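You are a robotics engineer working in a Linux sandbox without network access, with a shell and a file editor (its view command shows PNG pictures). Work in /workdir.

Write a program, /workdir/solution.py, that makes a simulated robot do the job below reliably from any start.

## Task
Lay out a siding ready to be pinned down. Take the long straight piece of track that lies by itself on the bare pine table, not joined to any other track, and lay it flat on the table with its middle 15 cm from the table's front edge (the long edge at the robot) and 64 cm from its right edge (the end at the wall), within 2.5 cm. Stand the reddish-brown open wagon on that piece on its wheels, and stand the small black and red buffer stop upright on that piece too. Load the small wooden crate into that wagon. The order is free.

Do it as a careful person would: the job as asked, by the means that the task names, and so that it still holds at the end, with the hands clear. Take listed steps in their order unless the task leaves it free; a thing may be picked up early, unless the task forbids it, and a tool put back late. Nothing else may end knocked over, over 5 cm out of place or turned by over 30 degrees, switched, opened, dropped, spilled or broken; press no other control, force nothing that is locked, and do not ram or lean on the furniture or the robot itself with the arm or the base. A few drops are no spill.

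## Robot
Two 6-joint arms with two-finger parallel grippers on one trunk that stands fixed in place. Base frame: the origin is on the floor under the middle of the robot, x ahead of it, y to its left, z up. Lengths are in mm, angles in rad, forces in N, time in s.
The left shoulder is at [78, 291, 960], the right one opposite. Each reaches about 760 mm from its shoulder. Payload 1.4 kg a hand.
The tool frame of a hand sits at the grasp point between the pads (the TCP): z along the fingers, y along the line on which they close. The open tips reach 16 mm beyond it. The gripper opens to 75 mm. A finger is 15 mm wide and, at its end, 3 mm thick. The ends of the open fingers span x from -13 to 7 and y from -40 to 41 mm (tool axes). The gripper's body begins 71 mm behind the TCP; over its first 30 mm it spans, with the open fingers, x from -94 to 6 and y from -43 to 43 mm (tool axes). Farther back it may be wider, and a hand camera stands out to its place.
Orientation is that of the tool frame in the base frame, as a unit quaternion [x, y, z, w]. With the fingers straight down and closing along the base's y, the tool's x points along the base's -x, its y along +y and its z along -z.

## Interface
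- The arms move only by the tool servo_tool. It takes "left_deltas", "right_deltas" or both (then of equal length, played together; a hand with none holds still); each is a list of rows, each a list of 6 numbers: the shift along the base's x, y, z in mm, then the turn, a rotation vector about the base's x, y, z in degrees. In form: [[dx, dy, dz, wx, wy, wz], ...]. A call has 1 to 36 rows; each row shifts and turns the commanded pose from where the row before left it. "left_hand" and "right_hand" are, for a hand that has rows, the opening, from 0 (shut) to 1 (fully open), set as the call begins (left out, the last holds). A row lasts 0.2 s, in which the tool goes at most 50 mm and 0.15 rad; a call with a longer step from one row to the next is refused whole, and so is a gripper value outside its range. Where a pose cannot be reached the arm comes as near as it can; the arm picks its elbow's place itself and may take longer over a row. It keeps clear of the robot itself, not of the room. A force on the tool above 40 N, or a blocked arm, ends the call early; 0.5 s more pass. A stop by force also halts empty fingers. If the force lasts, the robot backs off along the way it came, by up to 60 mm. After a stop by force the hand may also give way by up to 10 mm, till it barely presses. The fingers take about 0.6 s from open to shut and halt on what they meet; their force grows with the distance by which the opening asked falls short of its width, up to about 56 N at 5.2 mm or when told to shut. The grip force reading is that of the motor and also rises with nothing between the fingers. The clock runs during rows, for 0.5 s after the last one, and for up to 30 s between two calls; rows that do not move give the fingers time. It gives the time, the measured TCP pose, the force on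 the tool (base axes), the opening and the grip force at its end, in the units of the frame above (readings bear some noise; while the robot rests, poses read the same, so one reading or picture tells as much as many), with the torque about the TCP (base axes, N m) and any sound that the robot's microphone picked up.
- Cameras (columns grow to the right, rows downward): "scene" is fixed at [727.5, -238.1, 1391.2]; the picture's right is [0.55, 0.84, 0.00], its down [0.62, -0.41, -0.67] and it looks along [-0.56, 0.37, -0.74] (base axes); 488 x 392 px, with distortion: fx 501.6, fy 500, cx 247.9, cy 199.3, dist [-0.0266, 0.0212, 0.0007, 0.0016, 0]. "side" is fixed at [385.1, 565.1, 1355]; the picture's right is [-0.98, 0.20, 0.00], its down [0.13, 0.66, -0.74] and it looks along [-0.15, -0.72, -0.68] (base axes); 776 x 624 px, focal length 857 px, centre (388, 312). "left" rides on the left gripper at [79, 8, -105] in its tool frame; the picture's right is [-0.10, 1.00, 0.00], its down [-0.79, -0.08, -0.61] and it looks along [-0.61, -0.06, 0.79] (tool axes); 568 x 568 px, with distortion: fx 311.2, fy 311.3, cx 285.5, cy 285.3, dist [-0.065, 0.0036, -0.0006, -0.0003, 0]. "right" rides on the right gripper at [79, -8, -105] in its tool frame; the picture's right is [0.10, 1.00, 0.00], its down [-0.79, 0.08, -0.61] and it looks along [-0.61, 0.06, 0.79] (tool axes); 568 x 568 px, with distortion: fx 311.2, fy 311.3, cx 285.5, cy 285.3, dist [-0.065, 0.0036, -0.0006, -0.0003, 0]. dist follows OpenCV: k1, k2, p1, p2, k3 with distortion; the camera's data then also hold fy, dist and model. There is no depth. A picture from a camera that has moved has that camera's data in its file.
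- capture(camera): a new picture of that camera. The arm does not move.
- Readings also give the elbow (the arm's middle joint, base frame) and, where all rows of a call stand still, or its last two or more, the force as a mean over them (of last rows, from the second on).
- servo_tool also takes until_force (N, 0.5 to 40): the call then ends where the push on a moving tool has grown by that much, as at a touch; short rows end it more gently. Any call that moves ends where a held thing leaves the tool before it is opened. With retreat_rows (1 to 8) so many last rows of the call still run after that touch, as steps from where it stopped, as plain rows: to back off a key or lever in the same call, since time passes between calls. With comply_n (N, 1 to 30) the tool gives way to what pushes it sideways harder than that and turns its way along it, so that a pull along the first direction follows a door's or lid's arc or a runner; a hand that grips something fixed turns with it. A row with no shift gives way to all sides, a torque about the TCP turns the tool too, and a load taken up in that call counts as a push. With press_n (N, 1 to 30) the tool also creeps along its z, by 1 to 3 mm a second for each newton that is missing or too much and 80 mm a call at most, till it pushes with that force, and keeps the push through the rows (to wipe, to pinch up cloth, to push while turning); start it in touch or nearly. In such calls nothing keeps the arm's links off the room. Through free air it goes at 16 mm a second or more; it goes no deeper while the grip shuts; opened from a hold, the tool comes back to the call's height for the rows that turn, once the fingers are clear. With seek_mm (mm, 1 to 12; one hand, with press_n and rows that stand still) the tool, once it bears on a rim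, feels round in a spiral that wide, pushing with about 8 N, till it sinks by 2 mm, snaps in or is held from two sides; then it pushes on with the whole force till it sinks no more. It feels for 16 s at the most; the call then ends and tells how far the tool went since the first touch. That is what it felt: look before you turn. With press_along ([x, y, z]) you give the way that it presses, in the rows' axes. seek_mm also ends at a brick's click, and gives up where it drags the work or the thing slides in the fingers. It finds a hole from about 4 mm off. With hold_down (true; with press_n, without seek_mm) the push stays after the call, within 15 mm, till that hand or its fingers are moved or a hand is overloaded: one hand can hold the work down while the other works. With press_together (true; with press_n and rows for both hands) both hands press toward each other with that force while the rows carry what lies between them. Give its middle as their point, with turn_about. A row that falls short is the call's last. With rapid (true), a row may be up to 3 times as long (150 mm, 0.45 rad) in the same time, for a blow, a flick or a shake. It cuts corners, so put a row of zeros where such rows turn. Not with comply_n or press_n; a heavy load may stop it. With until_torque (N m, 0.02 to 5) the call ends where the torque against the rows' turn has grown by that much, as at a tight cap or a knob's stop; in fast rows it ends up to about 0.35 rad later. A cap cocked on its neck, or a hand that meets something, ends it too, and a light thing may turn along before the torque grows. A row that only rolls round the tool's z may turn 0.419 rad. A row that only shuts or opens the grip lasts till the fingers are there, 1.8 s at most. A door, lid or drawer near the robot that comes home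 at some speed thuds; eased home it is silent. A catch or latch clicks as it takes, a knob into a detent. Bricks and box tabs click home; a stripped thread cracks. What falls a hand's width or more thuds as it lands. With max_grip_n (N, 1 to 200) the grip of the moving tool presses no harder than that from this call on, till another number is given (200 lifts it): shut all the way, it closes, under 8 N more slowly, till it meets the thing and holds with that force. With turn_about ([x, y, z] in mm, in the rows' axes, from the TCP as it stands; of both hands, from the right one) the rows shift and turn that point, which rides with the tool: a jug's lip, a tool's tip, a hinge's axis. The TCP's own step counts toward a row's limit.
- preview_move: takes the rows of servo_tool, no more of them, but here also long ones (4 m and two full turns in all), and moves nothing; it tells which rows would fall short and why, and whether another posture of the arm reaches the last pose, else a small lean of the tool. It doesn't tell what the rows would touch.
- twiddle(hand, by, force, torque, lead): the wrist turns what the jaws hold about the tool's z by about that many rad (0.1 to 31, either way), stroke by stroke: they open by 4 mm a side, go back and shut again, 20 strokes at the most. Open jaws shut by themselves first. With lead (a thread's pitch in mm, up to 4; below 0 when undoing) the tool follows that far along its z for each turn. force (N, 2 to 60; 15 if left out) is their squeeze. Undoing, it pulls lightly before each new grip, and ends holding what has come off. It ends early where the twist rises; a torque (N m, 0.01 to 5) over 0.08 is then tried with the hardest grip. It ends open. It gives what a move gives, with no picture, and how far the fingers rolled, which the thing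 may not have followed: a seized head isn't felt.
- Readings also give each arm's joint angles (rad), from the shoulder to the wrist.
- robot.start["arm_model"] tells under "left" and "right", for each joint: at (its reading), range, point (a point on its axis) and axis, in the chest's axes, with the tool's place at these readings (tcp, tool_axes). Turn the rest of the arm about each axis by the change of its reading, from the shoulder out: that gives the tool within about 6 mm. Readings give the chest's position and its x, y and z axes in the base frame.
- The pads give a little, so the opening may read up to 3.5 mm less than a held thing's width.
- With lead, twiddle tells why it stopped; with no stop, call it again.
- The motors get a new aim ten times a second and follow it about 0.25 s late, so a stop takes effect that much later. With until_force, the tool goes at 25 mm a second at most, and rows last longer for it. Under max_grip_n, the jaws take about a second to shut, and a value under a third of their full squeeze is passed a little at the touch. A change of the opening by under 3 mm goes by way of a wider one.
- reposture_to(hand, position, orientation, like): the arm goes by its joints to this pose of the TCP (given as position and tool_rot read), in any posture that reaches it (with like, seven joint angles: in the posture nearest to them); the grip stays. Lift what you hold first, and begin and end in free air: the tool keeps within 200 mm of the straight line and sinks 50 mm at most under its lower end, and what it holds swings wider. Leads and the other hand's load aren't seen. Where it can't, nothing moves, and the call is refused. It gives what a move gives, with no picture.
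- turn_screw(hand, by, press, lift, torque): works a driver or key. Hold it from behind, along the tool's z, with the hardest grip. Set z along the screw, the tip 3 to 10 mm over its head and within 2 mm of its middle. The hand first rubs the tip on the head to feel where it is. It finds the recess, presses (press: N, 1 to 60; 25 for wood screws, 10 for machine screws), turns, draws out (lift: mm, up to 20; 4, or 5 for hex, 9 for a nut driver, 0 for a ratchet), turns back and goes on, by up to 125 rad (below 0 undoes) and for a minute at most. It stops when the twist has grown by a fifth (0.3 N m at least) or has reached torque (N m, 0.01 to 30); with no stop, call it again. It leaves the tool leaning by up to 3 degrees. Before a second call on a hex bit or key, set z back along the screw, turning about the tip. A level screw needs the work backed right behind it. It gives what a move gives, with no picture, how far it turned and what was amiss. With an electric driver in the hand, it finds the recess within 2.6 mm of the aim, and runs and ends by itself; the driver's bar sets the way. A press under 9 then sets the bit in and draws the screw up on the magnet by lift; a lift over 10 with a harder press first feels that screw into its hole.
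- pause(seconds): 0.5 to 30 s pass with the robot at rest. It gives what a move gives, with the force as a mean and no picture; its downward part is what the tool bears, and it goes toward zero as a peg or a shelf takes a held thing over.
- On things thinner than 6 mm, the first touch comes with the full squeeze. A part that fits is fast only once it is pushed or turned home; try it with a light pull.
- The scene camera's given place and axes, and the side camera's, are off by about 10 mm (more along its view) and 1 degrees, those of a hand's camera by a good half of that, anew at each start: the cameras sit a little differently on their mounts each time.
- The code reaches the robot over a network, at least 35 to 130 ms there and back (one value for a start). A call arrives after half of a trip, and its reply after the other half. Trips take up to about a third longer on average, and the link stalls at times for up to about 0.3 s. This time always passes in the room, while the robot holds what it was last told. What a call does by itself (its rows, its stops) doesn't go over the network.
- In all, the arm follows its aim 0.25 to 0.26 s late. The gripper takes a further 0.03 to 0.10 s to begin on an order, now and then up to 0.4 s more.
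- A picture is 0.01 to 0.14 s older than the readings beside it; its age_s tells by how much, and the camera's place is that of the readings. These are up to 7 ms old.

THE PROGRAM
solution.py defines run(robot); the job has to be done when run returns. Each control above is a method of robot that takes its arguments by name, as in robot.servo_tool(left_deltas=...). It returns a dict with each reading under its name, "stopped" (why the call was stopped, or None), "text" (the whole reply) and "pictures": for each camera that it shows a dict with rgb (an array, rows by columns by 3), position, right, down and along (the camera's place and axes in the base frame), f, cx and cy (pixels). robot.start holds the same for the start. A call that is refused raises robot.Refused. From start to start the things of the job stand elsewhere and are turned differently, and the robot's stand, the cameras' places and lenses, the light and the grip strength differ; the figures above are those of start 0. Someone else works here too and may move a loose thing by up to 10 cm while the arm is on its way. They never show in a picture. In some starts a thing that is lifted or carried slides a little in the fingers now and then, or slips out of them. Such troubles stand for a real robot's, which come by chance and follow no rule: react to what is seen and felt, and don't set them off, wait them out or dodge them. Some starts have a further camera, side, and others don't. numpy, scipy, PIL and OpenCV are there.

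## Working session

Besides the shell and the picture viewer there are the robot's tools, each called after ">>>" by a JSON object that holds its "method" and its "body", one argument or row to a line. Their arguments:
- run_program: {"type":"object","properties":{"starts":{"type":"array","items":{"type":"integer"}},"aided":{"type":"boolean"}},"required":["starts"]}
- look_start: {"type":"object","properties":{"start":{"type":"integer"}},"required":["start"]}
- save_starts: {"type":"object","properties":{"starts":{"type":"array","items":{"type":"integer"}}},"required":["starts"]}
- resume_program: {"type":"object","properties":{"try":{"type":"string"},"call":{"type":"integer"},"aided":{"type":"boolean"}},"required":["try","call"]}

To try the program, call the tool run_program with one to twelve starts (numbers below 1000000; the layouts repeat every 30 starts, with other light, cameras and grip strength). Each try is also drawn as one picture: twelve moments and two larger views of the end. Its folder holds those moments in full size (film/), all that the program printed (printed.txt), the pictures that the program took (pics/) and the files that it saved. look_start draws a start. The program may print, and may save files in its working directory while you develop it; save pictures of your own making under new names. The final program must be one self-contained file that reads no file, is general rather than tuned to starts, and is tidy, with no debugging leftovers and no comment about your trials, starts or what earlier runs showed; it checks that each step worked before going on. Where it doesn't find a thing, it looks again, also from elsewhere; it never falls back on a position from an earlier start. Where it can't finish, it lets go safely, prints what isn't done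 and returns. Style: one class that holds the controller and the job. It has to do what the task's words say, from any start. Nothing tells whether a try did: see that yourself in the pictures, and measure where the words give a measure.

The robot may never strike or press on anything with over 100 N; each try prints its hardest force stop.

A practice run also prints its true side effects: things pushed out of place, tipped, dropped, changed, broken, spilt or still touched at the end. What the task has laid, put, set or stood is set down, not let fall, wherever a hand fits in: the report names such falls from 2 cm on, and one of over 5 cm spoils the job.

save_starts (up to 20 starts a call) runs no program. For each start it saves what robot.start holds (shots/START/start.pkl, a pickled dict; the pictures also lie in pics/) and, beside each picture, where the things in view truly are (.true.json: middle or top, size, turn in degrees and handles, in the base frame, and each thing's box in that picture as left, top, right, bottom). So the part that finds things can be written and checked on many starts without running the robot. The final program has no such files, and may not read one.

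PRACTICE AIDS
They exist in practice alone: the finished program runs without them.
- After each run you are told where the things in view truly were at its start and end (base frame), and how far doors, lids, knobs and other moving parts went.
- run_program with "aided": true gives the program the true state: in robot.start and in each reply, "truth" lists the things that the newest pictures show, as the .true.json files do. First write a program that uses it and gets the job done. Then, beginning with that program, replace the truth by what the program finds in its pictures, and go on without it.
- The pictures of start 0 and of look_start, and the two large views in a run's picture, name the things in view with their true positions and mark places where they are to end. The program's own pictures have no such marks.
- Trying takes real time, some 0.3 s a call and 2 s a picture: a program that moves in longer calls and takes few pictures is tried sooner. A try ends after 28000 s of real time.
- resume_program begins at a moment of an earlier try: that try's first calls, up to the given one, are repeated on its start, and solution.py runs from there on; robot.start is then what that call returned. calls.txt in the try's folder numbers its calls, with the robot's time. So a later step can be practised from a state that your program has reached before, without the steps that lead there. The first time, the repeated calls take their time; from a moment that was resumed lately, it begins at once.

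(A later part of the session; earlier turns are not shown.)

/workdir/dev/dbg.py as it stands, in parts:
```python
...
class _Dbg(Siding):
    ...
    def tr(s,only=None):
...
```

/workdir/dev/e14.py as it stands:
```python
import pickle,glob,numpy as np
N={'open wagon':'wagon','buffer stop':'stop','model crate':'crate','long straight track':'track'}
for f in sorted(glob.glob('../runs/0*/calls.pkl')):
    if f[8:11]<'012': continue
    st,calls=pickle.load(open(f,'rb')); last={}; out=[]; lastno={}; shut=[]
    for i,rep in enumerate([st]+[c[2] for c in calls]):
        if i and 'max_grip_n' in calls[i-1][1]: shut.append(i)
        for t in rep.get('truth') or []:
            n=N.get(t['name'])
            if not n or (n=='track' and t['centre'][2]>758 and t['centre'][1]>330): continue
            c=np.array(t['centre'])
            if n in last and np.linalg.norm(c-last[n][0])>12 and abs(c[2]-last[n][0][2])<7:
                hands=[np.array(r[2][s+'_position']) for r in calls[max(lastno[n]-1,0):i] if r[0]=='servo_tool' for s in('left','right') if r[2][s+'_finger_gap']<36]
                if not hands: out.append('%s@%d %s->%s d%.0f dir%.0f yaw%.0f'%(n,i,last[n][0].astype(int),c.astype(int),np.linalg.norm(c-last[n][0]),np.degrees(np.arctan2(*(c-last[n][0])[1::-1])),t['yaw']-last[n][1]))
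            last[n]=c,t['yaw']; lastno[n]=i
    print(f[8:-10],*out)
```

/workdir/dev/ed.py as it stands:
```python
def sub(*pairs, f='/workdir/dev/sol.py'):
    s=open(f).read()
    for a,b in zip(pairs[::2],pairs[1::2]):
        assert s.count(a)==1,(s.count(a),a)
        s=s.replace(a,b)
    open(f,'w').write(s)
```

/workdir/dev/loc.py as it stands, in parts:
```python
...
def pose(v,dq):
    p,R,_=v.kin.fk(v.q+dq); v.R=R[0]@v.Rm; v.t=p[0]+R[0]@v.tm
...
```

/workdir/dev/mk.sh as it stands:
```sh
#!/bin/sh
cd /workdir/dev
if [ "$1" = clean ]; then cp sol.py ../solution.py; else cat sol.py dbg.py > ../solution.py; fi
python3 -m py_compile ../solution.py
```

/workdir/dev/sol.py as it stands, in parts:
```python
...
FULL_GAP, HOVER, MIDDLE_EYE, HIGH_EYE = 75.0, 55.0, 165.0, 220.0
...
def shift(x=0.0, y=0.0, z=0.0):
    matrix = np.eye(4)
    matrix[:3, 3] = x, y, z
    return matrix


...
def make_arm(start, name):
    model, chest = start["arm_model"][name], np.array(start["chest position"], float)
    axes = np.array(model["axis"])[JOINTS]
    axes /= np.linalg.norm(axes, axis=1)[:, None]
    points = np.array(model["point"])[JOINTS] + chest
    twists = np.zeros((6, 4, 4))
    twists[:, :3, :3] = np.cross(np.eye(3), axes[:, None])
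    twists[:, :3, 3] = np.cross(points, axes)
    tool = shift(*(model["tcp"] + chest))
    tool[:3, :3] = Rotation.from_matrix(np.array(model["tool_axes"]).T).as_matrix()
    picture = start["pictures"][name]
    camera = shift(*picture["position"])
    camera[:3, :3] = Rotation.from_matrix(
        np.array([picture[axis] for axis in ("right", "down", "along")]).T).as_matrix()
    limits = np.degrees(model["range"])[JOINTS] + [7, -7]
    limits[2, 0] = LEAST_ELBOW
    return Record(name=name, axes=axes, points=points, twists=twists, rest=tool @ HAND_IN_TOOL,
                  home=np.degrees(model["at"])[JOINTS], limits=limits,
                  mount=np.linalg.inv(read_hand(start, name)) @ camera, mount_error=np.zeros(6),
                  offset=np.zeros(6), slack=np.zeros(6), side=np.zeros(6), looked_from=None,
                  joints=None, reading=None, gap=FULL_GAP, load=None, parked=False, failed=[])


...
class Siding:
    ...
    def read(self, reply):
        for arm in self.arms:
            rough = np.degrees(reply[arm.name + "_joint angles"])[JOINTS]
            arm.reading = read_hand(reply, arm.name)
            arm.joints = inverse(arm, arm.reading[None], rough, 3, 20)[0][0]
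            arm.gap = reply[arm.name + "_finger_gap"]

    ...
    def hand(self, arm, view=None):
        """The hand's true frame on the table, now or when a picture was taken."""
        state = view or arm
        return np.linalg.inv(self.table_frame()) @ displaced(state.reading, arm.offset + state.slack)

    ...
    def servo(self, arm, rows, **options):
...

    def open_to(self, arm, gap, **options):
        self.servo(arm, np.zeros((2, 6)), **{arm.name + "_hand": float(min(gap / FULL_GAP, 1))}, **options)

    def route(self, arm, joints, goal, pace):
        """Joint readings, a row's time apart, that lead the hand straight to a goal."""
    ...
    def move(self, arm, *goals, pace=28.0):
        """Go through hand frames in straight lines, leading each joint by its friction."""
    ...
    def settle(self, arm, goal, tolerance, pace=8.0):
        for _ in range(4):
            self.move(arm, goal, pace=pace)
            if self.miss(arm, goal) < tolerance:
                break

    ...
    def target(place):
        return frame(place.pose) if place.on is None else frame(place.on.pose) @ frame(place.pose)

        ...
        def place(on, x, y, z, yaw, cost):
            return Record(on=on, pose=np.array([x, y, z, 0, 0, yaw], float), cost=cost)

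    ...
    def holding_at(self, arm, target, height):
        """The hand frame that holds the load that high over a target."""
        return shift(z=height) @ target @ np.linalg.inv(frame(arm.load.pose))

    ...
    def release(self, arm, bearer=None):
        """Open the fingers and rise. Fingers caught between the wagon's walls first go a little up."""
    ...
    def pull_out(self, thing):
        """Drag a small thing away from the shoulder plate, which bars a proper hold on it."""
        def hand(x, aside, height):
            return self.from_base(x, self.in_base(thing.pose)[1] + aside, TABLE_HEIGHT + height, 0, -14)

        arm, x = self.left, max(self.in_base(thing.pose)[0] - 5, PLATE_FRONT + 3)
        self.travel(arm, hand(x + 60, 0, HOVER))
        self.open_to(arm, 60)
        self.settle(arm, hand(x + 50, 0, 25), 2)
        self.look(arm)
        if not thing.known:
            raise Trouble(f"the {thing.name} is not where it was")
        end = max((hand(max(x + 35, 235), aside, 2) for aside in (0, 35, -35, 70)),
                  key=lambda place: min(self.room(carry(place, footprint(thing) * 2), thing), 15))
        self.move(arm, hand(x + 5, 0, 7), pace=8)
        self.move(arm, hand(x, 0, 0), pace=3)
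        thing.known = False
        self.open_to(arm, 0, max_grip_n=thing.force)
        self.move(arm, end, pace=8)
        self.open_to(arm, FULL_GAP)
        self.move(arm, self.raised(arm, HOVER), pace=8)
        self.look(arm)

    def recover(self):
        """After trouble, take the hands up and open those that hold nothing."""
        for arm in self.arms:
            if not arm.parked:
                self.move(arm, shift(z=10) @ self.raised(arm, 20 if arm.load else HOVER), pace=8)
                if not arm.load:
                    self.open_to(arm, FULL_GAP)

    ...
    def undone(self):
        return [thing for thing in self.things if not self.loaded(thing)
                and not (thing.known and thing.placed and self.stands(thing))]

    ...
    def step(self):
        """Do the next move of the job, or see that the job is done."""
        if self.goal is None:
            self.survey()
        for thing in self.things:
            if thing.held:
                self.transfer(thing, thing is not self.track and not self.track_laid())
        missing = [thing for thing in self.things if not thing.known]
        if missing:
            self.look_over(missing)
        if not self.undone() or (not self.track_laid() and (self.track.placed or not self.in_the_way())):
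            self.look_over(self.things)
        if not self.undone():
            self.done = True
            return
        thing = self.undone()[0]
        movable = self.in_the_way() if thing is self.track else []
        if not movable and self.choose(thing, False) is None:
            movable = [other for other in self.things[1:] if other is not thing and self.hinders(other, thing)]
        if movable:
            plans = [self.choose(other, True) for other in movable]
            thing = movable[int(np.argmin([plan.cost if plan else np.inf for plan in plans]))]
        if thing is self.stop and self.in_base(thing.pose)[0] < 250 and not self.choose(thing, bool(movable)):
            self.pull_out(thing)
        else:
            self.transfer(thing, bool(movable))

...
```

```bash
cd /workdir/dev; cat lc.py; python3 lc.py ../runs/027_start34 61 71 | cut -c1-260; ls ../runs/027_start34/ ../runs/027_start34/film | head -80 | tr '\n' ' '
```

```text
import pickle,sys,numpy as np
np.set_printoptions(precision=1,suppress=True,linewidth=220)
st,calls=pickle.load(open(sys.argv[1]+'/calls.pkl','rb'))
a,b=int(sys.argv[2]),int(sys.argv[3])
for i,(n,kw,rep) in enumerate(calls):
    if not a<=i+1<=b: continue
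    if n=='capture': print(i+1,'capture',kw['camera']); continue
    s='left' if 'left_deltas' in kw else 'right'
    r=np.array(kw[s+'_deltas'])
    print(i+1,s[0],len(r),'sum',r.sum(0),'->',np.array(rep[s+'_position']),'q',np.degrees(rep[s+'_joint angles']).round(0),'F',np.array(rep[s+'_wrist_force']),'gap',rep[s+'_finger_gap'],{k:v for k,v in kw.items() if 'deltas' not in k} or '',' '.join(rep.get('notes',[]))[:150])
61 l 16 sum [-134.5  115.8   -9.9    5.9   17.4   43.9] -> [251.  136.7 823.8] q [ 30.  25.   0. 116.  51.  82.  31.] F [-0.1 -1.1  1.7] gap 75.1  
62 l 2 sum [0. 0. 0. 0. 0. 0.] -> [250.5 136.7 823.4] q [ 30.  25.   0. 116.  51.  82.  31.] F [-1.3  0.   1.2] gap 60.0 {'left_hand': 0.8} 
63 l 6 sum [ -9.9   2.  -33.    0.    0.5  -0.3] -> [242.3 139.1 791.1] q [ 30.  29.   0. 120.  43.  82.  31.] F [0.5 0.5 2.5] gap 60.0  
64 capture left
65 l 8 sum [-41.6   0.  -16.4   0.2  -0.4  -0.1] -> [198.6 141.8 770.1] q [ 35.  27.   0. 130.  35.  81.  36.] F [ 2.7 -0.9 -1.4] gap 60.0  
66 l 4 sum [-8.2  0.8 -9.2  0.7  0.6  0.2] -> [196.9 141.7 769.1] q [ 35.  27.   0. 131.  34.  81.  36.] F [5.4 1.7 6.5] gap 59.7  
67 l 2 sum [0. 0. 0. 0. 0. 0.] -> [196.2 139.3 769. ] q [ 36.  27.   0. 131.  34.  81.  37.] F [2.6 1.2 7.4] gap 23.5 {'left_hand': 0.0, 'max_grip_n': 12} 
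68 l 7 sum [46.   1.9 -2.2  0.3 -0.1 -0.9] -> [220.3 144.4 768.9] q [ 32.  33.   0. 122.  41.  81.  32.] F [-0.8 -0.2  2.2] gap 23.5  
69 l 9 sum [ 2.2 -1.4 63.6 -0.5 -0.9  0. ] -> [234.7 141.3 820.4] q [ 31.  24.   0. 119.  50.  82.  31.] F [ 0.  -0.1 -1.9] gap 23.5  
70 l 2 sum [0. 0. 0. 0. 0. 0.] -> [235.8 141.5 822. ] q [ 31.  24.   0. 119.  50.  82.  31.] F [ 1.  -0.5 -1.1] gap 75.1 {'left_hand': 1.0} 
71 l 13 sum [ 75.1 -74.1  98.1  -7.2 -17.4 -43.7] -> [312.9  67.6 923.4] q [42. 23.  0. 89. 64. 90. -0.] F [-2.8  3.8 -1.4] gap 75.1  
../runs/027_start34/: calls.pkl calls.txt film film.png log.txt ov_001.jpg ov_003.jpg ov_006.jpg ov_009.jpg ov_012.jpg ov_016.jpg ov_020.jpg ov_026.jpg ov_028.jpg ov_030.jpg ov_036.jpg ov_039.jpg ov_043.jpg ov_045.jpg ov_049.jpg ov_051.jpg ov_055.jpg ov_060.jpg ov_064.jpg ov_072.jpg ov_075.jpg ov_078.jpg ov_080.jpg ov_083.jpg ov_085.jpg ov_089.jpg ov_091.jpg ov_094.jpg ov_099.jpg ov_101.jpg ov_106.jpg ov_111.jpg ov_114.jpg ov_119.jpg ov_121.jpg ov_124.jpg ov_130.jpg ov_132.jpg pics printed.txt solution.py states.pkl  ../runs/027_start34/film: 00_0s.png 01_19s.png 02_49s.png 03_83s.png 04_101s.png 05_121s.png 06_159s.png 07_189s.png 08_226s.png 09_265s.png 10_333s.png 11_374s.png 
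```

```bash
cd /workdir/dev; cat > p.py <<'EOF'
from ed import sub
sub('''joints=None, reading=None, gap=FULL_GAP, load=None, parked=False, failed=[])''',
    '''joints=None, reading=None, gap=FULL_GAP, shut=False, load=None, parked=False, failed=[])''',
'''    def open_to(self, arm, gap, **options):
        self.servo(arm, np.zeros((2, 6)), **{arm.name + "_hand": float(min(gap / FULL_GAP, 1))}, **options)
''','''    def open_to(self, arm, gap, **options):
        arm.shut, options[arm.name + "_hand"] = gap == 0, float(min(gap / FULL_GAP, 1))
        self.servo(arm, np.zeros((2, 6)), **options)
''',
'''        end = max((hand(max(x + 35, 235), aside, 2) for aside in (0, 35, -35, 70)),''',
'''        end = max((hand(max(x + 35, 235), aside, 7) for aside in (0, 35, -35, 70)),''',
'''        self.move(arm, hand(x + 5, 0, 7), pace=8)
        self.move(arm, hand(x, 0, 0), pace=3)
        thing.known = False
''','''        self.settle(arm, hand(x + 4, 0, 9), 2)
        self.move(arm, hand(x, 0, 3), pace=3)
        thing.known, thing.misses = False, thing.misses + 1
''',
'''        """After trouble, take the hands up and open those that hold nothing."""
        for arm in self.arms:
            if not arm.parked:
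''','''        """After trouble, take the hands up and open those that hold nothing."""
        for arm in self.arms:
            if arm.shut and not arm.load:
                self.open_to(arm, arm.gap + 8)
            if not arm.parked:
''',
'''        thing = self.undone()[0]
''','''        stuck = self.undone()[0] is self.stop and self.stop.misses > 2
        thing = self.undone()[-1 if stuck else 0]
''')
EOF
python3 p.py; python3 res.py 023_start34 67; awk 'length>110{print FILENAME": "FNR": "length}' sol.py | wc -l;  awk 'length>105' sol.py | wc -l; awk 'length>100' sol.py | wc -l
```

```text
resume at call 66
5
23
79
```

>>> {"method": "resume_program", "body": {
  "try": "023_start34",
  "call": 66,
  "aided": true
}}

```text
start 34: the program ran to its end; ended at 334 s after 120 calls; force stops 0; side effects: none; picture: runs/028_start34/film.png
truly, at the start (base frame, mm): long straight track middle [339.0, -42.0, 752.0], turned -45.0 degrees; open wagon middle [339.0, 48.0, 766.0], turned -59.0 degrees; buffer stop middle [264.0, 105.0, 759.0], turned -11.0 degrees; model crate middle [431.0, 19.0, 758.0], turned -89.0 degrees; brown wagon bed top [339.0, 48.0, 767.0], turned -59.0 degrees; curved track middle [450.0, 270.0, 762.0], turned -22.0 degrees; long straight track middle [185.0, 468.0, 762.0], turned -45.0 degrees; pin hammer middle [677.0, 402.0, 768.0], turned -21.0 degrees
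truly, at the end (base frame, mm): long straight track middle [419.0, -7.0, 752.0], turned -45.0 degrees; open wagon middle [388.0, 24.0, 771.0], turned -45.0 degrees; buffer stop middle [331.0, 81.0, 762.0], turned -45.0 degrees; model crate middle [387.0, 23.0, 782.0], turned -136.0 degrees; brown wagon bed top [388.0, 24.0, 772.0], turned -45.0 degrees; long straight track middle [185.0, 468.0, 762.0], turned -45.0 degrees; model locomotive middle [111.0, 542.0, 791.0], turned -45.0 degrees; thin-nosed pliers middle [238.0, 659.0, 765.0], turned 17.0 degrees; pliers handle middle [237.0, 677.0, 765.0], turned to 11.0 degrees (shut 11.0, open 0.0); curved track middle [450.0, 270.0, 762.0], turned -22.0 degrees
truly, parts that move: pliers handle turns from 11 (shut) to 0 (open) degrees: 11 at the start, 11 to 11 on the way, 11 at the end; speed knob turns from 0 (shut) to 270 (open) degrees: 0 at the start, 0 to 0 on the way, 0 at the end; direction switch turns from -22 (shut) to 22 (open) degrees: -22 at the start, -22 to -22 on the way, -22 at the end; front wheels turns from 0 (shut) to 360 (open) degrees: -8.8 at the start, -8.8 to 1.4 on the way, 1.4 at the end; rear wheels turns from 0 (shut) to 360 (open) degrees: -9.8 at the start, -31.5 to -9.8 on the way, -31.5 at the end
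The siding is laid out.
```

```bash
cd /workdir/dev; cp sol.py sol_v23.py; cat > e22.py <<'EOF'
import glob,re,sys
for f in sorted(glob.glob('../runs/0*/log.txt')):
    if f[8:11]<sys.argv[1]: continue
    L=open(f).read().split('\n')
    for i,l in enumerate(L):
        if 'DONE buffer stop' in l and abs(float(l.split('rel')[1].split()[1]))<10:
            g=[k for k in L[:i] if 'grasp buffer' in k][-1]; r=[k for k in L[:i] if 'release at' in k][-1]; j=L.index(r)
            lk=[k for k in L[:j] if ' look ' in k][-1]
            at=re.search(r'at\((.*?)\)',lk)[1].split(); tr=re.search(r' tr\((.*?)\)',lk); ty=float(tr[1].split()[1]) if tr else 150
            rel=r.split('release at')[1].split(); T=re.search(r'stop rel (.*)',lk); E=re.search(r'stop rel (.*)',l)
            h=g.split('hold')[1].split()
            print(f[8:11],f[17:-8].ljust(2),g.split()[5][0],'hold',h[3],h[4],h[5],'x',at[0],'| look y %.1f z %s'%(float(at[1])-ty,at[2]),'true',T[1].split()[1:3] if T else '', '| rel y %.1f z %s'%(float(rel[1])-ty,rel[2]),'| end',' '.join(E[1].split()[1:]) if E else '')
EOF
python3 e22.py 016 | cut -c1-170
```

```text
016 0  l hold 0.0 0.0 0.0 x 114.4 | look y -2.0 z 9.8 true ['-0.7', '19.0'] | rel y -1.9 z 4.7 | end -1.4 13.0 yaw -1 tilt 4
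016 10 l hold 0.0 0.0 180.0 x 132.2 | look y 0.3 z 10.9 true ['0.7', '14.0'] | rel y 0.2 z 8.2 | end 0.0 12.0 yaw -2 tilt 0
016 11 l hold 0.0 0.0 0.0 x 164.2 | look y -5.9 z 11.7 true ['-1.4', '18.0'] | rel y -4.7 z 5.2 | end 0.0 12.0 yaw 0 tilt 0
016 12 l hold 0.0 0.0 0.0 x 115.0 | look y -1.8 z 12.8 true ['-0.7', '21.0'] | rel y -1.9 z 4.1 | end -1.4 12.0 yaw 0 tilt 0
016 3  l hold 0.0 0.0 180.0 x 215.0 | look y -1.9 z 12.5 true ['-0.7', '20.0'] | rel y -0.5 z 4.9 | end 0.0 12.0 yaw 0 tilt 0
016 6  l hold 0.0 -24.0 0.0 x 391.7 | look y -1.1 z 9.7 true ['0.7', '18.0'] | rel y -1.3 z 5.2 | end 0.7 12.0 yaw 0 tilt 0
016 7  l hold 0.0 0.0 0.0 x 186.3 | look y 3.1 z 12.2 true ['-0.7', '20.0'] | rel y 4.4 z 5.7 | end 0.0 12.0 yaw -1 tilt 0
016 9  l hold 0.0 0.0 180.0 x 187.6 | look y -1.8 z 10.6 true ['1.4', '17.0'] | rel y -2.5 z 7.0 | end 1.4 13.0 yaw -2 tilt 4
016 9  l hold 0.0 0.0 180.0 x 214.3 | look y -1.3 z 10.4 true ['1.6', '18.0'] | rel y -1.5 z 4.9 | end 0.9 12.0 yaw -1 tilt 0
017 0  l hold 0.0 0.0 0.0 x 116.8 | look y -2.0 z 12.0 true ['-1.4', '20.0'] | rel y -1.6 z 4.8 | end -0.7 12.0 yaw 0 tilt 0
017 13 l hold 0.0 0.0 0.0 x 165.6 | look y 1.5 z 12.6 true ['0.0', '18.0'] | rel y 1.0 z 6.5 | end 0.0 12.0 yaw 0 tilt 0
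017 14 l hold 0.0 0.0 180.0 x 157.0 | look y 5.5 z 11.0 true ['2.8', '18.0'] | rel y 5.2 z 6.3 | end 2.8 13.0 yaw -1 tilt 5
017 15 l hold 0.0 0.0 0.0 x 216.6 | look y 0.9 z 13.2 true ['0.0', '19.0'] | rel y 0.3 z 6.8 | end 0.0 13.0 yaw 2 tilt 4
017 16 l hold 0.0 10.0 0.0 x 163.2 | look y -2.0 z 11.7 true ['-0.7', '18.0'] | rel y -2.4 z 6.2 | end -2.1 13.0 yaw -1 tilt 4
017 17 l hold 0.0 0.0 180.0 x 159.3 | look y 0.6 z 12.8 true ['-0.5', '20.0'] | rel y 1.9 z 5.3 | end 0.2 13.0 yaw 0 tilt 4
017 18 l hold 0.0 0.0 0.0 x 159.7 | look y -2.3 z 11.6 true ['-1.4', '19.0'] | rel y -1.9 z 5.8 | end -0.7 12.0 yaw 1 tilt 0
017 19 l hold 0.0 0.0 180.0 x 214.9 | look y -0.3 z 10.9 true ['0.7', '19.0'] | rel y 0.7 z 5.3 | end 2.1 13.0 yaw -1 tilt 5
017 21 l hold 0.0 0.0 180.0 x 162.6 | look y -0.1 z 12.1 true ['0.0', '19.0'] | rel y 0.6 z 5.0 | end 0.0 12.0 yaw -1 tilt 0
018 15 l hold 0.0 0.0 0.0 x 216.0 | look y -0.6 z 10.4 true ['-0.7', '18.0'] | rel y -0.5 z 5.9 | end -1.4 13.0 yaw -2 tilt 4
018 22 l hold 0.0 0.0 180.0 x 117.8 | look y 4.1 z 7.0 true ['3.5', '14.0'] | rel y 3.1 z 6.5 | end 3.5 13.0 yaw 1 tilt 5
018 22 l hold 0.0 0.0 180.0 x 117.8 | look y 4.1 z 7.0 true ['3.5', '14.0'] | rel y 3.1 z 6.5 | end 3.5 13.0 yaw 1 tilt 5
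018 24 l hold 0.0 0.0 0.0 x 215.8 | look y 0.1 z 9.9 true ['0.0', '17.0'] | rel y 0.2 z 5.5 | end -0.7 12.0 yaw 0 tilt 0
018 25 l hold 0.0 0.0 180.0 x 160.4 | look y 3.4 z 11.9 true ['2.8', '18.0'] | rel y 3.0 z 6.5 | end 3.5 13.0 yaw -2 tilt 4
018 26 r hold 0.0 0.0 180.0 x 163.0 | look y 0.1 z 11.6 true ['0.0', '13.0'] | rel y 0.7 z 9.7 | end 0.7 12.0 yaw 0 tilt 0
018 27 l hold 0.0 0.0 180.0 x 120.2 | look y 0.9 z 10.3 true ['1.4', '17.0'] | rel y -0.2 z 5.3 | end 0.7 13.0 yaw -2 tilt 4
018 28 l hold 0.0 0.0 0.0 x 214.8 | look y -0.4 z 10.4 true ['0.0', '17.0'] | rel y -0.2 z 6.5 | end -1.4 13.0 yaw -1 tilt 4
018 29 l hold 0.0 0.0 180.0 x 170.3 | look y -1.0 z 12.4 true ['0.7', '19.0'] | rel y 0.1 z 5.1 | end 2.1 13.0 yaw -1 tilt 4
020 23 l hold 0.0 0.0 0.0 x 216.2 | look y -0.9 z 11.6 true ['-0.7', '19.0'] | rel y 0.2 z 4.3 | end 0.7 12.0 yaw 0 tilt 0
022 20 l hold 9.0 0.0 180.0 x 170.0 | look y -0.3 z 10.0 true ['0.0', '16.0'] | rel y 0.9 z 6.1 | end 2.8 13.0 yaw 0 tilt 5
022 38 l hold 0.0 0.0 0.0 x 214.4 | look y -1.0 z 12.3 true ['0.0', '19.0'] | rel y -0.4 z 6.4 | end 0.7 12.0 yaw 0 tilt 0
022 50 l hold 9.0 0.0 180.0 x 168.3 | look y 0.8 z 13.1 true ['1.4', '20.0'] | rel y 0.5 z 5.3 | end 1.4 13.0 yaw 0 tilt 4
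022 54 l hold 0.0 0.0 0.0 x 218.3 | look y 0.8 z 12.1 true ['0.0', '19.0'] | rel y 0.5 z 5.2 | end 0.0 12.0 yaw 0 tilt 0
022 80 l hold 0.0 0.0 180.0 x 172.1 | look y 1.5 z 10.8 true ['1.4', '19.0'] | rel y 0.8 z 4.5 | end 1.4 13.0 yaw -1 tilt 4
023 31 l hold 0.0 0.0 180.0 x 222.3 | look y -0.3 z 12.2 true ['0.0', '20.0'] | rel y 0.4 z 3.8 | end -1.4 12.0 yaw 0 tilt 0
023 32 l hold 0.0 8.0 180.0 x 234.5 | look y 0.5 z 11.1 true ['-0.7', '20.0'] | rel y 0.9 z 3.1 | end 0.7 12.0 yaw 1 tilt 0
023 33 l hold 0.0 0.0 180.0 x 223.9 | look y 0.0 z 11.2 true ['0.0', '19.0'] | rel y -0.3 z 5.4 | end -2.1 13.0 yaw 0 tilt 5
023 33 l hold 0.0 8.0 180.0 x 224.2 | look y -0.6 z 10.9 true ['1.4', '18.0'] | rel y -1.0 z 6.6 | end 2.1 13.0 yaw 3 tilt 5
023 33 l hold 0.0 8.0 180.0 x 225.0 | look y -0.5 z 11.0 true ['0.7', '18.0'] | rel y 0.1 z 6.2 | end -0.7 13.0 yaw -3 tilt 4
023 36 l hold 0.0 -16.0 0.0 x 361.7 | look y 1.6 z 9.3 true ['2.1', '17.0'] | rel y -0.3 z 7.1 | end 0.7 12.0 yaw 0 tilt 0
023 53 l hold 0.0 -39.0 0.0 x 479.4 | look y 0.5 z 10.2 true ['0.0', '18.0'] | rel y -0.6 z 4.6 | end 0.7 13.0 yaw 1 tilt 4
023 53 r hold 0.0 -16.0 0.0 x 499.4 | look y -1.4 z 12.2 true ['-0.7', '21.0'] | rel y -0.3 z 5.1 | end -2.1 13.0 yaw -1 tilt 4
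023 53 r hold 0.0 -16.0 0.0 x 498.9 | look y -1.2 z 10.2 true ['-1.4', '18.0'] | rel y -1.2 z 5.6 | end -0.7 14.0 yaw -1 tilt 0
023 58 l hold 0.0 0.0 0.0 x 228.7 | look y 0.1 z 11.9 true ['0.7', '19.0'] | rel y 0.3 z 5.6 | end 0.7 12.0 yaw 0 tilt 0
026 34 l hold 0.0 0.0 0.0 x 175.8 | look y -0.8 z 11.8 true ['-0.7', '20.0'] | rel y -0.6 z 5.2 | end -1.4 13.0 yaw 0 tilt 4
026 35 l hold 0.0 -10.0 180.0 x 174.2 | look y -0.1 z 10.6 true ['0.0', '18.0'] | rel y 0.4 z 5.6 | end -2.1 13.0 yaw 2 tilt 4
026 37 l hold 0.0 0.0 0.0 x 224.6 | look y -1.2 z 12.0 true ['-1.4', '20.0'] | rel y 0.1 z 4.8 | end -2.1 13.0 yaw 1 tilt 4
026 39 l hold 0.0 0.0 180.0 x 222.9 | look y 1.3 z 11.0 true ['0.7', '20.0'] | rel y 1.0 z 4.6 | end 1.4 13.0 yaw -1 tilt 4
026 40 l hold 0.0 0.0 180.0 x 177.2 | look y -0.3 z 12.1 true ['0.0', '20.0'] | rel y -0.2 z 4.1 | end 0.7 12.0 yaw -1 tilt 0
026 41 l hold 0.0 0.0 0.0 x 176.6 | look y -0.3 z 10.4 true ['-0.7', '19.0'] | rel y -0.1 z 5.6 | end 0.0 12.0 yaw 0 tilt 0
026 42 l hold 0.0 -16.0 0.0 x 365.8 | look y -0.5 z 11.5 true ['-0.7', '20.0'] | rel y -0.1 z 5.1 | end 1.4 13.0 yaw 3 tilt 4
026 53 l hold 0.0 -32.0 0.0 x 436.9 | look y 0.7 z 12.3 true ['1.4', '22.0'] | rel y -0.4 z 7.7 | end 0.7 12.0 yaw -1 tilt 0
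027 34 l hold 0.0 10.0 0.0 x 175.9 | look y -0.4 z 11.2 true ['0.0', '18.0'] | rel y -2.4 z 6.1 | end -1.4 13.0 yaw 1 tilt 4
028 34 l hold 0.0 10.0 0.0 x 177.0 | look y -0.4 z 11.5 true ['-0.7', '19.0'] | rel y 0.0 z 4.7 | end 0.0 12.0 yaw 0 tilt 0
```

```bash
cd /workdir/dev; cat > p.py <<'EOF'
from ed import sub
sub('''        self.release(arm, place.on)
        thing.pose[2] = self.target(place)[2, 3]
''','''        if thing is self.stop and place.on:  # rub it across the rails till it sinks onto them
            self.move(arm, *(self.holding_at(arm, self.target(place) @ shift(y=y), -4)
                             for y in (2.5, -2.5, 1, 0)), pace=1.2)
        self.release(arm, place.on)
        thing.pose[2] = self.target(place)[2, 3]
''')
EOF
python3 p.py; ./mk.sh
```

```text
(no output)
```

>>> {"method": "run_program", "body": {
  "starts": [43,44,45,46,47,48],
  "aided": true
}}

```text
start 43: the program ran to its end; ended at 335 s after 225 calls; force stops 0; side effects: none; picture: runs/029_start43/film.png
truly, at the start (base frame, mm): long straight track middle [339.0, -42.0, 752.0], turned -45.0 degrees; open wagon middle [349.0, 43.0, 766.0], turned 80.0 degrees; buffer stop middle [294.0, 95.0, 759.0], turned -123.0 degrees; model crate middle [484.0, -8.0, 758.0], turned -62.0 degrees; brown wagon bed top [349.0, 43.0, 767.0], turned 80.0 degrees; curved track middle [451.0, 270.0, 762.0], turned -22.0 degrees; long straight track middle [185.0, 468.0, 762.0], turned -45.0 degrees; track tester middle [718.0, -39.0, 758.0], turned -31.0 degrees
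truly, at the end (base frame, mm): long straight track middle [422.0, -9.0, 752.0], turned -45.0 degrees; open wagon middle [389.0, 24.0, 771.0], turned 135.0 degrees; buffer stop middle [333.0, 81.0, 763.0], turned -46.0 degrees; model crate middle [389.0, 25.0, 782.0], turned -42.0 degrees; brown wagon bed top [389.0, 24.0, 772.0], turned 135.0 degrees; long straight track middle [185.0, 468.0, 762.0], turned -45.0 degrees; curved track middle [451.0, 270.0, 762.0], turned -22.0 degrees; pin hammer middle [677.0, 402.0, 768.0], turned -21.0 degrees
truly, parts that move: speed knob turns from 0 (shut) to 270 (open) degrees: 0 at the start, 0 to 0 on the way, 0 at the end; direction switch turns from -22 (shut) to 22 (open) degrees: -22 at the start, -22 to -22 on the way, -22 at the end; rear wheels turns from 0 (shut) to 360 (open) degrees: 2.1 at the start, -0.5 to 2.1 on the way, -0.5 at the end; front wheels turns from 0 (shut) to 360 (open) degrees: 30.4 at the start, 30.4 to 33.5 on the way, 33.5 at the end
The siding is laid out.
calls 225 pics 68 clock 334.9 cpu 41

start 44: the program ran to its end; ended at 282 s after 161 calls; force stops 0; side effects: none; picture: runs/029_start44/film.png
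truly, at the start (base frame, mm): long straight track middle [339.0, -42.0, 752.0], turned -45.0 degrees; open wagon middle [433.0, -18.0, 766.0], turned 136.0 degrees; buffer stop middle [332.0, 166.0, 759.0], turned 53.0 degrees; model crate middle [489.0, 19.0, 758.0], turned 68.0 degrees; brown wagon bed top [433.0, -18.0, 767.0], turned 136.0 degrees; curved track middle [451.0, 270.0, 762.0], turned -22.0 degrees; long straight track middle [185.0, 468.0, 762.0], turned -45.0 degrees; pin hammer middle [677.0, 402.0, 768.0], turned -21.0 degrees; track tester middle [718.0, -39.0, 758.0], turned -31.0 degrees
truly, at the end (base frame, mm): long straight track middle [419.0, -12.0, 752.0], turned -45.0 degrees; open wagon middle [419.0, -14.0, 771.0], turned 135.0 degrees; buffer stop middle [327.0, 80.0, 762.0], turned 134.0 degrees; model crate middle [418.0, -15.0, 782.0], turned 44.0 degrees; brown wagon bed top [419.0, -14.0, 772.0], turned 135.0 degrees; long straight track middle [185.0, 468.0, 762.0], turned -45.0 degrees; model locomotive middle [111.0, 542.0, 791.0], turned -45.0 degrees; thin-nosed pliers middle [238.0, 659.0, 765.0], turned 17.0 degrees; curved track middle [451.0, 270.0, 762.0], turned -22.0 degrees; pin hammer middle [677.0, 402.0, 768.0], turned -21.0 degrees; curved track middle [-14.0, 736.0, 762.0], turned -67.0 degrees
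truly, parts that move: speed knob turns from 0 (shut) to 270 (open) degrees: 0 at the start, 0 to 0 on the way, 0 at the end; direction switch turns from -22 (shut) to 22 (open) degrees: -22 at the start, -22 to -22 on the way, -22 at the end; rear wheels turns from 0 (shut) to 360 (open) degrees: 0.3 at the start, -0.4 to 0.3 on the way, -0.4 at the end; front wheels turns from 0 (shut) to 360 (open) degrees: -0.1 at the start, -12.1 to -0.1 on the way, -12.1 at the end
The siding is laid out.
calls 161 pics 49 clock 281.9 cpu 33

start 45: the program ran to its end; ended at 300 s after 169 calls; force stops 0; side effects: none; picture: runs/029_start45/film.png
truly, at the start (base frame, mm): long straight track middle [375.0, -78.0, 752.0], turned -45.0 degrees; open wagon middle [418.0, 50.0, 766.0], turned 70.0 degrees; buffer stop middle [287.0, 211.0, 759.0], turned 37.0 degrees; model crate middle [588.0, -35.0, 758.0], turned -24.0 degrees; brown wagon bed top [418.0, 50.0, 767.0], turned 70.0 degrees; curved track middle [486.0, 235.0, 762.0], turned -22.0 degrees; long straight track middle [221.0, 433.0, 762.0], turned -45.0 degrees
truly, at the end (base frame, mm): long straight track middle [461.0, -50.0, 752.0], turned -45.0 degrees; open wagon middle [423.0, -13.0, 771.0], turned 135.0 degrees; buffer stop middle [366.0, 44.0, 762.0], turned -44.0 degrees; model crate middle [424.0, -12.0, 782.0], turned -133.0 degrees; brown wagon bed top [423.0, -13.0, 772.0], turned 135.0 degrees; long straight track middle [221.0, 433.0, 762.0], turned -45.0 degrees; model locomotive middle [146.0, 507.0, 791.0], turned -45.0 degrees; thin-nosed pliers middle [273.0, 623.0, 765.0], turned 17.0 degrees; pliers handle middle [272.0, 641.0, 765.0], turned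 to 11.0 degrees (shut 11.0, open 0.0); curved track middle [486.0, 235.0, 762.0], turned -22.0 degrees; pin hammer middle [712.0, 366.0, 768.0], turned -21.0 degrees
truly, parts that move: pliers handle turns from 11 (shut) to 0 (open) degrees: 11 at the start, 11 to 11 on the way, 11 at the end; speed knob turns from 0 (shut) to 270 (open) degrees: 0 at the start, 0 to 0 on the way, 0 at the end; direction switch turns from -22 (shut) to 22 (open) degrees: -22 at the start, -22 to -22 on the way, -22 at the end; rear wheels turns from 0 (shut) to 360 (open) degrees: -3.9 at the start, -3.9 to -3.9 on the way, -3.9 at the end; front wheels turns from 0 (shut) to 360 (open) degrees: -0 at the start, -0 to -0 on the way, -0 at the end
Trouble: the track has moved
The siding is laid out.
calls 169 pics 55 clock 299.9 cpu 34

start 46: the program ran to its end; ended at 600 s after 373 calls; force stops 0; side effects: none; picture: runs/029_start46/film.png
truly, at the start (base frame, mm): long straight track middle [339.0, -42.0, 752.0], turned -45.0 degrees; open wagon middle [447.0, -13.0, 766.0], turned 111.0 degrees; buffer stop middle [267.0, 187.0, 759.0], turned -41.0 degrees; model crate middle [534.0, 35.0, 758.0], turned 68.0 degrees; brown wagon bed top [447.0, -13.0, 767.0], turned 111.0 degrees; curved track middle [450.0, 270.0, 762.0], turned -22.0 degrees; long straight track middle [185.0, 468.0, 762.0], turned -45.0 degrees; pin hammer middle [677.0, 402.0, 768.0], turned -21.0 degrees
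truly, at the end (base frame, mm): long straight track middle [417.0, -7.0, 752.0], turned -45.0 degrees; open wagon middle [384.0, 26.0, 771.0], turned 135.0 degrees; buffer stop middle [329.0, 82.0, 762.0], turned -44.0 degrees; model crate middle [383.0, 25.0, 782.0], turned 45.0 degrees; brown wagon bed top [384.0, 26.0, 772.0], turned 135.0 degrees; long straight track middle [185.0, 468.0, 762.0], turned -45.0 degrees; model locomotive middle [111.0, 542.0, 791.0], turned -45.0 degrees; thin-nosed pliers middle [238.0, 659.0, 765.0], turned 17.0 degrees; pliers handle middle [237.0, 677.0, 765.0], turned to 11.0 degrees (shut 11.0, open 0.0); curved track middle [450.0, 270.0, 762.0], turned -22.0 degrees; pin hammer middle [677.0, 402.0, 768.0], turned -21.0 degrees; pin packet middle [454.0, 723.0, 765.0]; curved track middle [-14.0, 736.0, 762.0], turned -67.0 degrees
truly, parts that move: pliers handle turns from 11 (shut) to 0 (open) degrees: 11 at the start, 11 to 11 on the way, 11 at the end; speed knob turns from 0 (shut) to 270 (open) degrees: 0 at the start, 0 to 0 on the way, 0 at the end; direction switch turns from -22 (shut) to 22 (open) degrees: -22 at the start, -22 to -22 on the way, -22 at the end; front wheels turns from 0 (shut) to 360 (open) degrees: -9.8 at the start, -9.8 to 952.9 on the way, 952.9 at the end; rear wheels turns from 0 (shut) to 360 (open) degrees: -1.7 at the start, -300.1 to -1.7 on the way, -300.1 at the end
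Trouble: the right arm did not get where it was sent
Trouble: the right arm did not get where it was sent
Trouble: the right arm did not get where it was sent
The siding is laid out.
calls 373 pics 110 clock 600.1 cpu 62

start 47: the program ran to its end; ended at 299 s after 187 calls; force stops 0; side effects: none; picture: runs/029_start47/film.png
truly, at the start (base frame, mm): long straight track middle [339.0, -42.0, 752.0], turned -45.0 degrees; open wagon middle [403.0, 74.0, 766.0], turned -89.0 degrees; buffer stop middle [296.0, 81.0, 759.0], turned -157.0 degrees; model crate middle [527.0, 12.0, 758.0], turned -51.0 degrees; brown wagon bed top [403.0, 74.0, 767.0], turned -89.0 degrees; curved track middle [450.0, 270.0, 762.0], turned -22.0 degrees; pin hammer middle [677.0, 402.0, 768.0], turned -21.0 degrees; long straight track middle [185.0, 468.0, 762.0], turned -45.0 degrees; track tester middle [718.0, -39.0, 758.0], turned -31.0 degrees
truly, at the end (base frame, mm): long straight track middle [423.0, -5.0, 752.0], turned -45.0 degrees; open wagon middle [424.0, -8.0, 771.0], turned -45.0 degrees; buffer stop middle [333.0, 86.0, 762.0], turned 136.0 degrees; model crate middle [425.0, -9.0, 782.0], turned -45.0 degrees; brown wagon bed top [424.0, -8.0, 772.0], turned -45.0 degrees; long straight track middle [185.0, 468.0, 762.0], turned -45.0 degrees; model locomotive middle [111.0, 542.0, 791.0], turned -45.0 degrees; thin-nosed pliers middle [238.0, 659.0, 765.0], turned 17.0 degrees; pliers handle middle [237.0, 677.0, 765.0], turned to 11.0 degrees (shut 11.0, open 0.0); curved track middle [450.0, 270.0, 762.0], turned -22.0 degrees; pin hammer middle [677.0, 402.0, 768.0], turned -21.0 degrees; curved track middle [-14.0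, 736.0, 762.0], turned -67.0 degrees
truly, parts that move: pliers handle turns from 11 (shut) to 0 (open) degrees: 11 at the start, 11 to 11 on the way, 11 at the end; speed knob turns from 0 (shut) to 270 (open) degrees: 0 at the start, 0 to 0 on the way, 0 at the end; direction switch turns from -22 (shut) to 22 (open) degrees: -22 at the start, -22 to -22 on the way, -22 at the end; rear wheels turns from 0 (shut) to 360 (open) degrees: 5.9 at the start, 5.9 to 13.2 on the way, 13.2 at the end; front wheels turns from 0 (shut) to 360 (open) degrees: 14.7 at the start, 14.7 to 15.2 on the way, 15.2 at the end
The siding is laid out.
calls 187 pics 58 clock 298.8 cpu 38

start 48: the program ran to its end; ended at 346 s after 206 calls; force stops 0; side effects: none; picture: runs/029_start48/film.png
truly, at the start (base frame, mm): long straight track middle [339.0, -42.0, 752.0], turned -45.0 degrees; open wagon middle [417.0, -1.0, 766.0], turned -49.0 degrees; buffer stop middle [257.0, 124.0, 759.0], turned -1.0 degrees; model crate middle [464.0, -92.0, 758.0], turned -46.0 degrees; brown wagon bed top [417.0, -1.0, 767.0], turned -49.0 degrees; curved track middle [451.0, 270.0, 762.0], turned -22.0 degrees; long straight track middle [185.0, 468.0, 762.0], turned -45.0 degrees; pin hammer middle [677.0, 402.0, 768.0], turned -21.0 degrees; track tester middle [718.0, -39.0, 758.0], turned -31.0 degrees; speed knob middle [747.0, -218.0, 804.0], turned to 0.0 degrees (shut 0.0, open 270.0); train controller middle [764.0, -226.0, 773.0], turned -45.0 degrees; direction switch middle [789.0, -258.0, 812.0], turned to -22.0 degrees (shut -22.0, open 22.0)
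truly, at the end (base frame, mm): long straight track middle [417.0, -7.0, 752.0], turned -45.0 degrees; open wagon middle [422.0, -14.0, 771.0], turned -45.0 degrees; buffer stop middle [330.0, 82.0, 763.0], turned -44.0 degrees; model crate middle [424.0, -16.0, 782.0], turned -45.0 degrees; brown wagon bed top [422.0, -14.0, 772.0], turned -45.0 degrees; long straight track middle [185.0, 468.0, 762.0], turned -45.0 degrees; model locomotive middle [111.0, 542.0, 791.0], turned -45.0 degrees; thin-nosed pliers middle [238.0, 659.0, 765.0], turned 17.0 degrees; pliers handle middle [237.0, 677.0, 765.0], turned to 11.0 degrees (shut 11.0, open 0.0); curved track middle [451.0, 270.0, 762.0], turned -22.0 degrees; pin packet middle [454.0, 722.0, 765.0]; pin hammer middle [677.0, 402.0, 768.0], turned -21.0 degrees; curved track middle [-14.0, 736.0, 762.0], turned -67.0 degrees
truly, parts that move: speed knob turns from 0 (shut) to 270 (open) degrees: 0 at the start, 0 to 0 on the way, 0 at the end; direction switch turns from -22 (shut) to 22 (open) degrees: -22 at the start, -22 to -22 on the way, -22 at the end; pliers handle turns from 11 (shut) to 0 (open) degrees: 11 at the start, 11 to 11 on the way, 11 at the end; rear wheels turns from 0 (shut) to 360 (open) degrees: -10.5 at the start, -10.5 to 11.5 on the way, 11.5 at the end; front wheels turns from 0 (shut) to 360 (open) degrees: 16.2 at the start, 16.2 to 26.9 on the way, 26.9 at the end
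The siding is laid out.
calls 206 pics 68 clock 345.8 cpu 41
```

```bash
cd /workdir/dev; python3 e22.py 029 | cut -c1-170; grep -E "chart|TRANSFER|DONE|TROUB|grasp|pull" ../runs/029_start46/log.txt | cut -c1-200; python3 e14.py | tail -6
```

```text
029 43 l hold 0.0 0.0 0.0 x 174.0 | look y -1.1 z 10.9 true ['-0.7', '19.0'] | rel y -0.7 z 5.5 | end 0.7 13.0 yaw -1 tilt 4
029 44 l hold 0.0 0.0 180.0 x 168.5 | look y -0.3 z 12.1 true ['0.0', '20.0'] | rel y -0.2 z 3.9 | end 0.0 12.0 yaw -1 tilt 0
029 45 l hold 0.0 0.0 0.0 x 226.2 | look y -0.9 z 9.9 true ['0.0', '18.0'] | rel y -1.1 z 4.1 | end -0.7 12.0 yaw 1 tilt 0
029 46 l hold 0.0 10.0 0.0 x 173.8 | look y -1.3 z 10.9 true ['-1.4', '18.0'] | rel y -0.8 z 4.5 | end 0.0 12.0 yaw 0 tilt 0
029 46 l hold 0.0 0.0 0.0 x 175.3 | look y -0.9 z 11.5 true ['-0.7', '19.0'] | rel y -1.0 z 4.1 | end 0.7 12.0 yaw 1 tilt 0
029 47 l hold 0.0 0.0 180.0 x 170.4 | look y 0.0 z 11.6 true ['0.7', '20.0'] | rel y 0.3 z 3.6 | end 0.7 12.0 yaw 1 tilt 0
029 48 l hold 0.0 0.0 0.0 x 170.5 | look y -0.4 z 11.3 true ['0.0', '19.0'] | rel y -0.6 z 5.0 | end 1.4 13.0 yaw 1 tilt 4
 10    24s chart True table -44.9 141.0 seam/board/end/right 163.1 273.4 456.3 940.9 ['tr', 'wa', 'bu', 'cr'] off 0.7 1.3 0.8 1.1 -1.8 -1.0 | -0.5 -1.6 1.1 -3.4 -0.1 3.5
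 23    51s chart True table -44.8 140.2 seam/board/end/right 163.5 274.2 457.8 944.6 ['tr', 'wa', 'bu', 'cr'] off 0.8 1.1 1.2 1.2 -1.9 -0.9 | -0.6 -1.4 1.5 -3.5 -0.3 3.7
 23    51s TRANSFER wagon aside
 25    70s grasp wagon left cost 2.6 hold 0.0 0.0 12.8 0.0 8.0 180.0 gap 53.0 to None 274.6 219.6 0.0 0.0 0.0 180.0
 49    98s DONE wagon placed False rel 7.1 150.4 0.0 0.0 0.0 179.8 goal 304.6 150.0 T wagon rel 5.7 149.9 16.0 yaw 0 tilt 0
 57   124s TRANSFER track 
 60   135s grasp track right cost 0.0 hold 0.0 0.0 0.0 0.0 0.0 0.0 gap 50.0 to None 304.6 150.0 0.0 0.0 0.0 -0.0
 85   165s DONE track placed True rel 0.0 0.0 0.0 0.0 0.0 0.0 goal 304.6 150.0 T trk(301 288) track rel 0.0 0.0 2.0 yaw 0 tilt 0
 85   165s TRANSFER wagon 
 88   177s grasp wagon left cost 1.0 hold 0.0 0.0 12.8 0.0 8.0 180.0 gap 53.0 to track 0.0 0.0 5.2 0.0 0.0 180.0
111   202s DONE wagon placed True rel 4.9 -0.6 5.2 0.0 0.0 -179.9 goal 304.6 150.0 T wagon rel 5.7 0.0 21.0 yaw 0 tilt 0
111   202s TRANSFER buffer stop 
113   207s grasp buffer stop left cost 5.8 hold -12.4 0.0 9.5 0.0 10.0 0.0 gap 50.0 to track -130.0 0.0 5.2 0.0 0.0 0.0
139   240s DONE buffer stop placed True rel -131.6 0.1 5.2 0.0 0.0 -0.5 goal 304.6 150.0 T stop rel -127.3 0.0 12.0 yaw 0 tilt 0
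139   240s TRANSFER crate 
142   251s grasp crate right cost 13.1 hold 0.0 0.0 13.5 32.0 -0.0 90.0 gap 38.0 to wagon 0.0 0.0 17.0 0.0 0.0 270.0
179   288s TROUBLE the right arm did not get where it was sent
180   289s TRANSFER crate 
190   304s TROUBLE the right arm did not get where it was sent
191   305s TRANSFER crate 
197   316s TROUBLE the right arm did not get where it was sent
198   318s TRANSFER crate aside
209   332s DONE crate placed False rel -19.3 141.7 0.0 0.0 0.0 9.1 goal 304.6 150.0 T crate rel -34.7 141.5 8.0 yaw -81 tilt 0
211   338s TRANSFER wagon aside
214   354s grasp wagon left cost 3.7 hold 0.0 0.0 12.0 0.0 0.0 180.0 gap 53.0 to None 154.6 219.6 0.0 0.0 0.0 180.0
238   386s DONE wagon placed False rel -112.3 152.4 0.0 0.0 0.0 -175.5 goal 304.6 150.0 T wagon rel -127.6 152.0 16.0 yaw 4 tilt 0
240   389s TRANSFER buffer stop aside
242   392s grasp buffer stop left cost 7.0 hold -12.4 0.0 9.5 0.0 10.0 0.0 gap 50.0 to None 64.6 219.6 0.0 0.0 0.0 0.0
260   416s DONE buffer stop placed False rel -218.4 146.4 0.0 0.0 0.0 4.6 goal 304.6 150.0 T stop rel -214.4 146.6 9.0 yaw 4 tilt 0
268   441s TRANSFER track 
271   453s grasp track right cost 0.0 hold 0.0 0.0 0.0 0.0 0.0 0.0 gap 50.0 to None 304.6 150.0 0.0 0.0 0.0 -0.0
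295   483s DONE track placed True rel 0.0 0.0 0.0 0.0 0.0 -0.0 goal 304.6 150.0 T trk(300 290) track rel 0.0 0.0 2.0 yaw 0 tilt 0
295   483s TRANSFER wagon 
298   495s grasp wagon left cost 0.9 hold 0.0 0.0 12.0 0.0 0.0 180.0 gap 53.0 to track -50.0 0.0 5.2 0.0 0.0 180.0
317   520s DONE wagon placed True rel -50.1 -0.3 5.2 0.0 0.0 179.7 goal 304.6 150.0 T wagon rel -46.7 0.0 21.0 yaw 0 tilt 0
317   520s TRANSFER buffer stop 
319   524s grasp buffer stop left cost 3.3 hold -12.4 0.0 8.5 0.0 0.0 0.0 gap 50.0 to track -130.0 0.0 5.2 0.0 0.0 0.0
343   558s DONE buffer stop placed True rel -128.7 0.4 5.2 0.0 0.0 1.9 goal 304.6 150.0 T stop rel -125.2 0.7 12.0 yaw 1 tilt 0
343   558s TRANSFER crate 
345   562s grasp crate left cost 7.9 hold 0.0 0.0 10.3 0.0 0.0 0.0 gap 38.0 to wagon 0.0 0.0 17.0 0.0 0.0 180.0
370   592s DONE crate placed True rel -49.9 0.1 22.2 0.0 0.0 180.0 goal 304.6 150.0 T crate rel -46.7 -1.4 32.0 yaw -90 tilt 0
029_start43 track@72 [339 -42 752]->[390 -98 752] d76 dir-48 yaw0
029_start44
029_start45 track@57 [375 -78 752]->[408   6 752] d90 dir69 yaw1
029_start46
029_start47
029_start48
```

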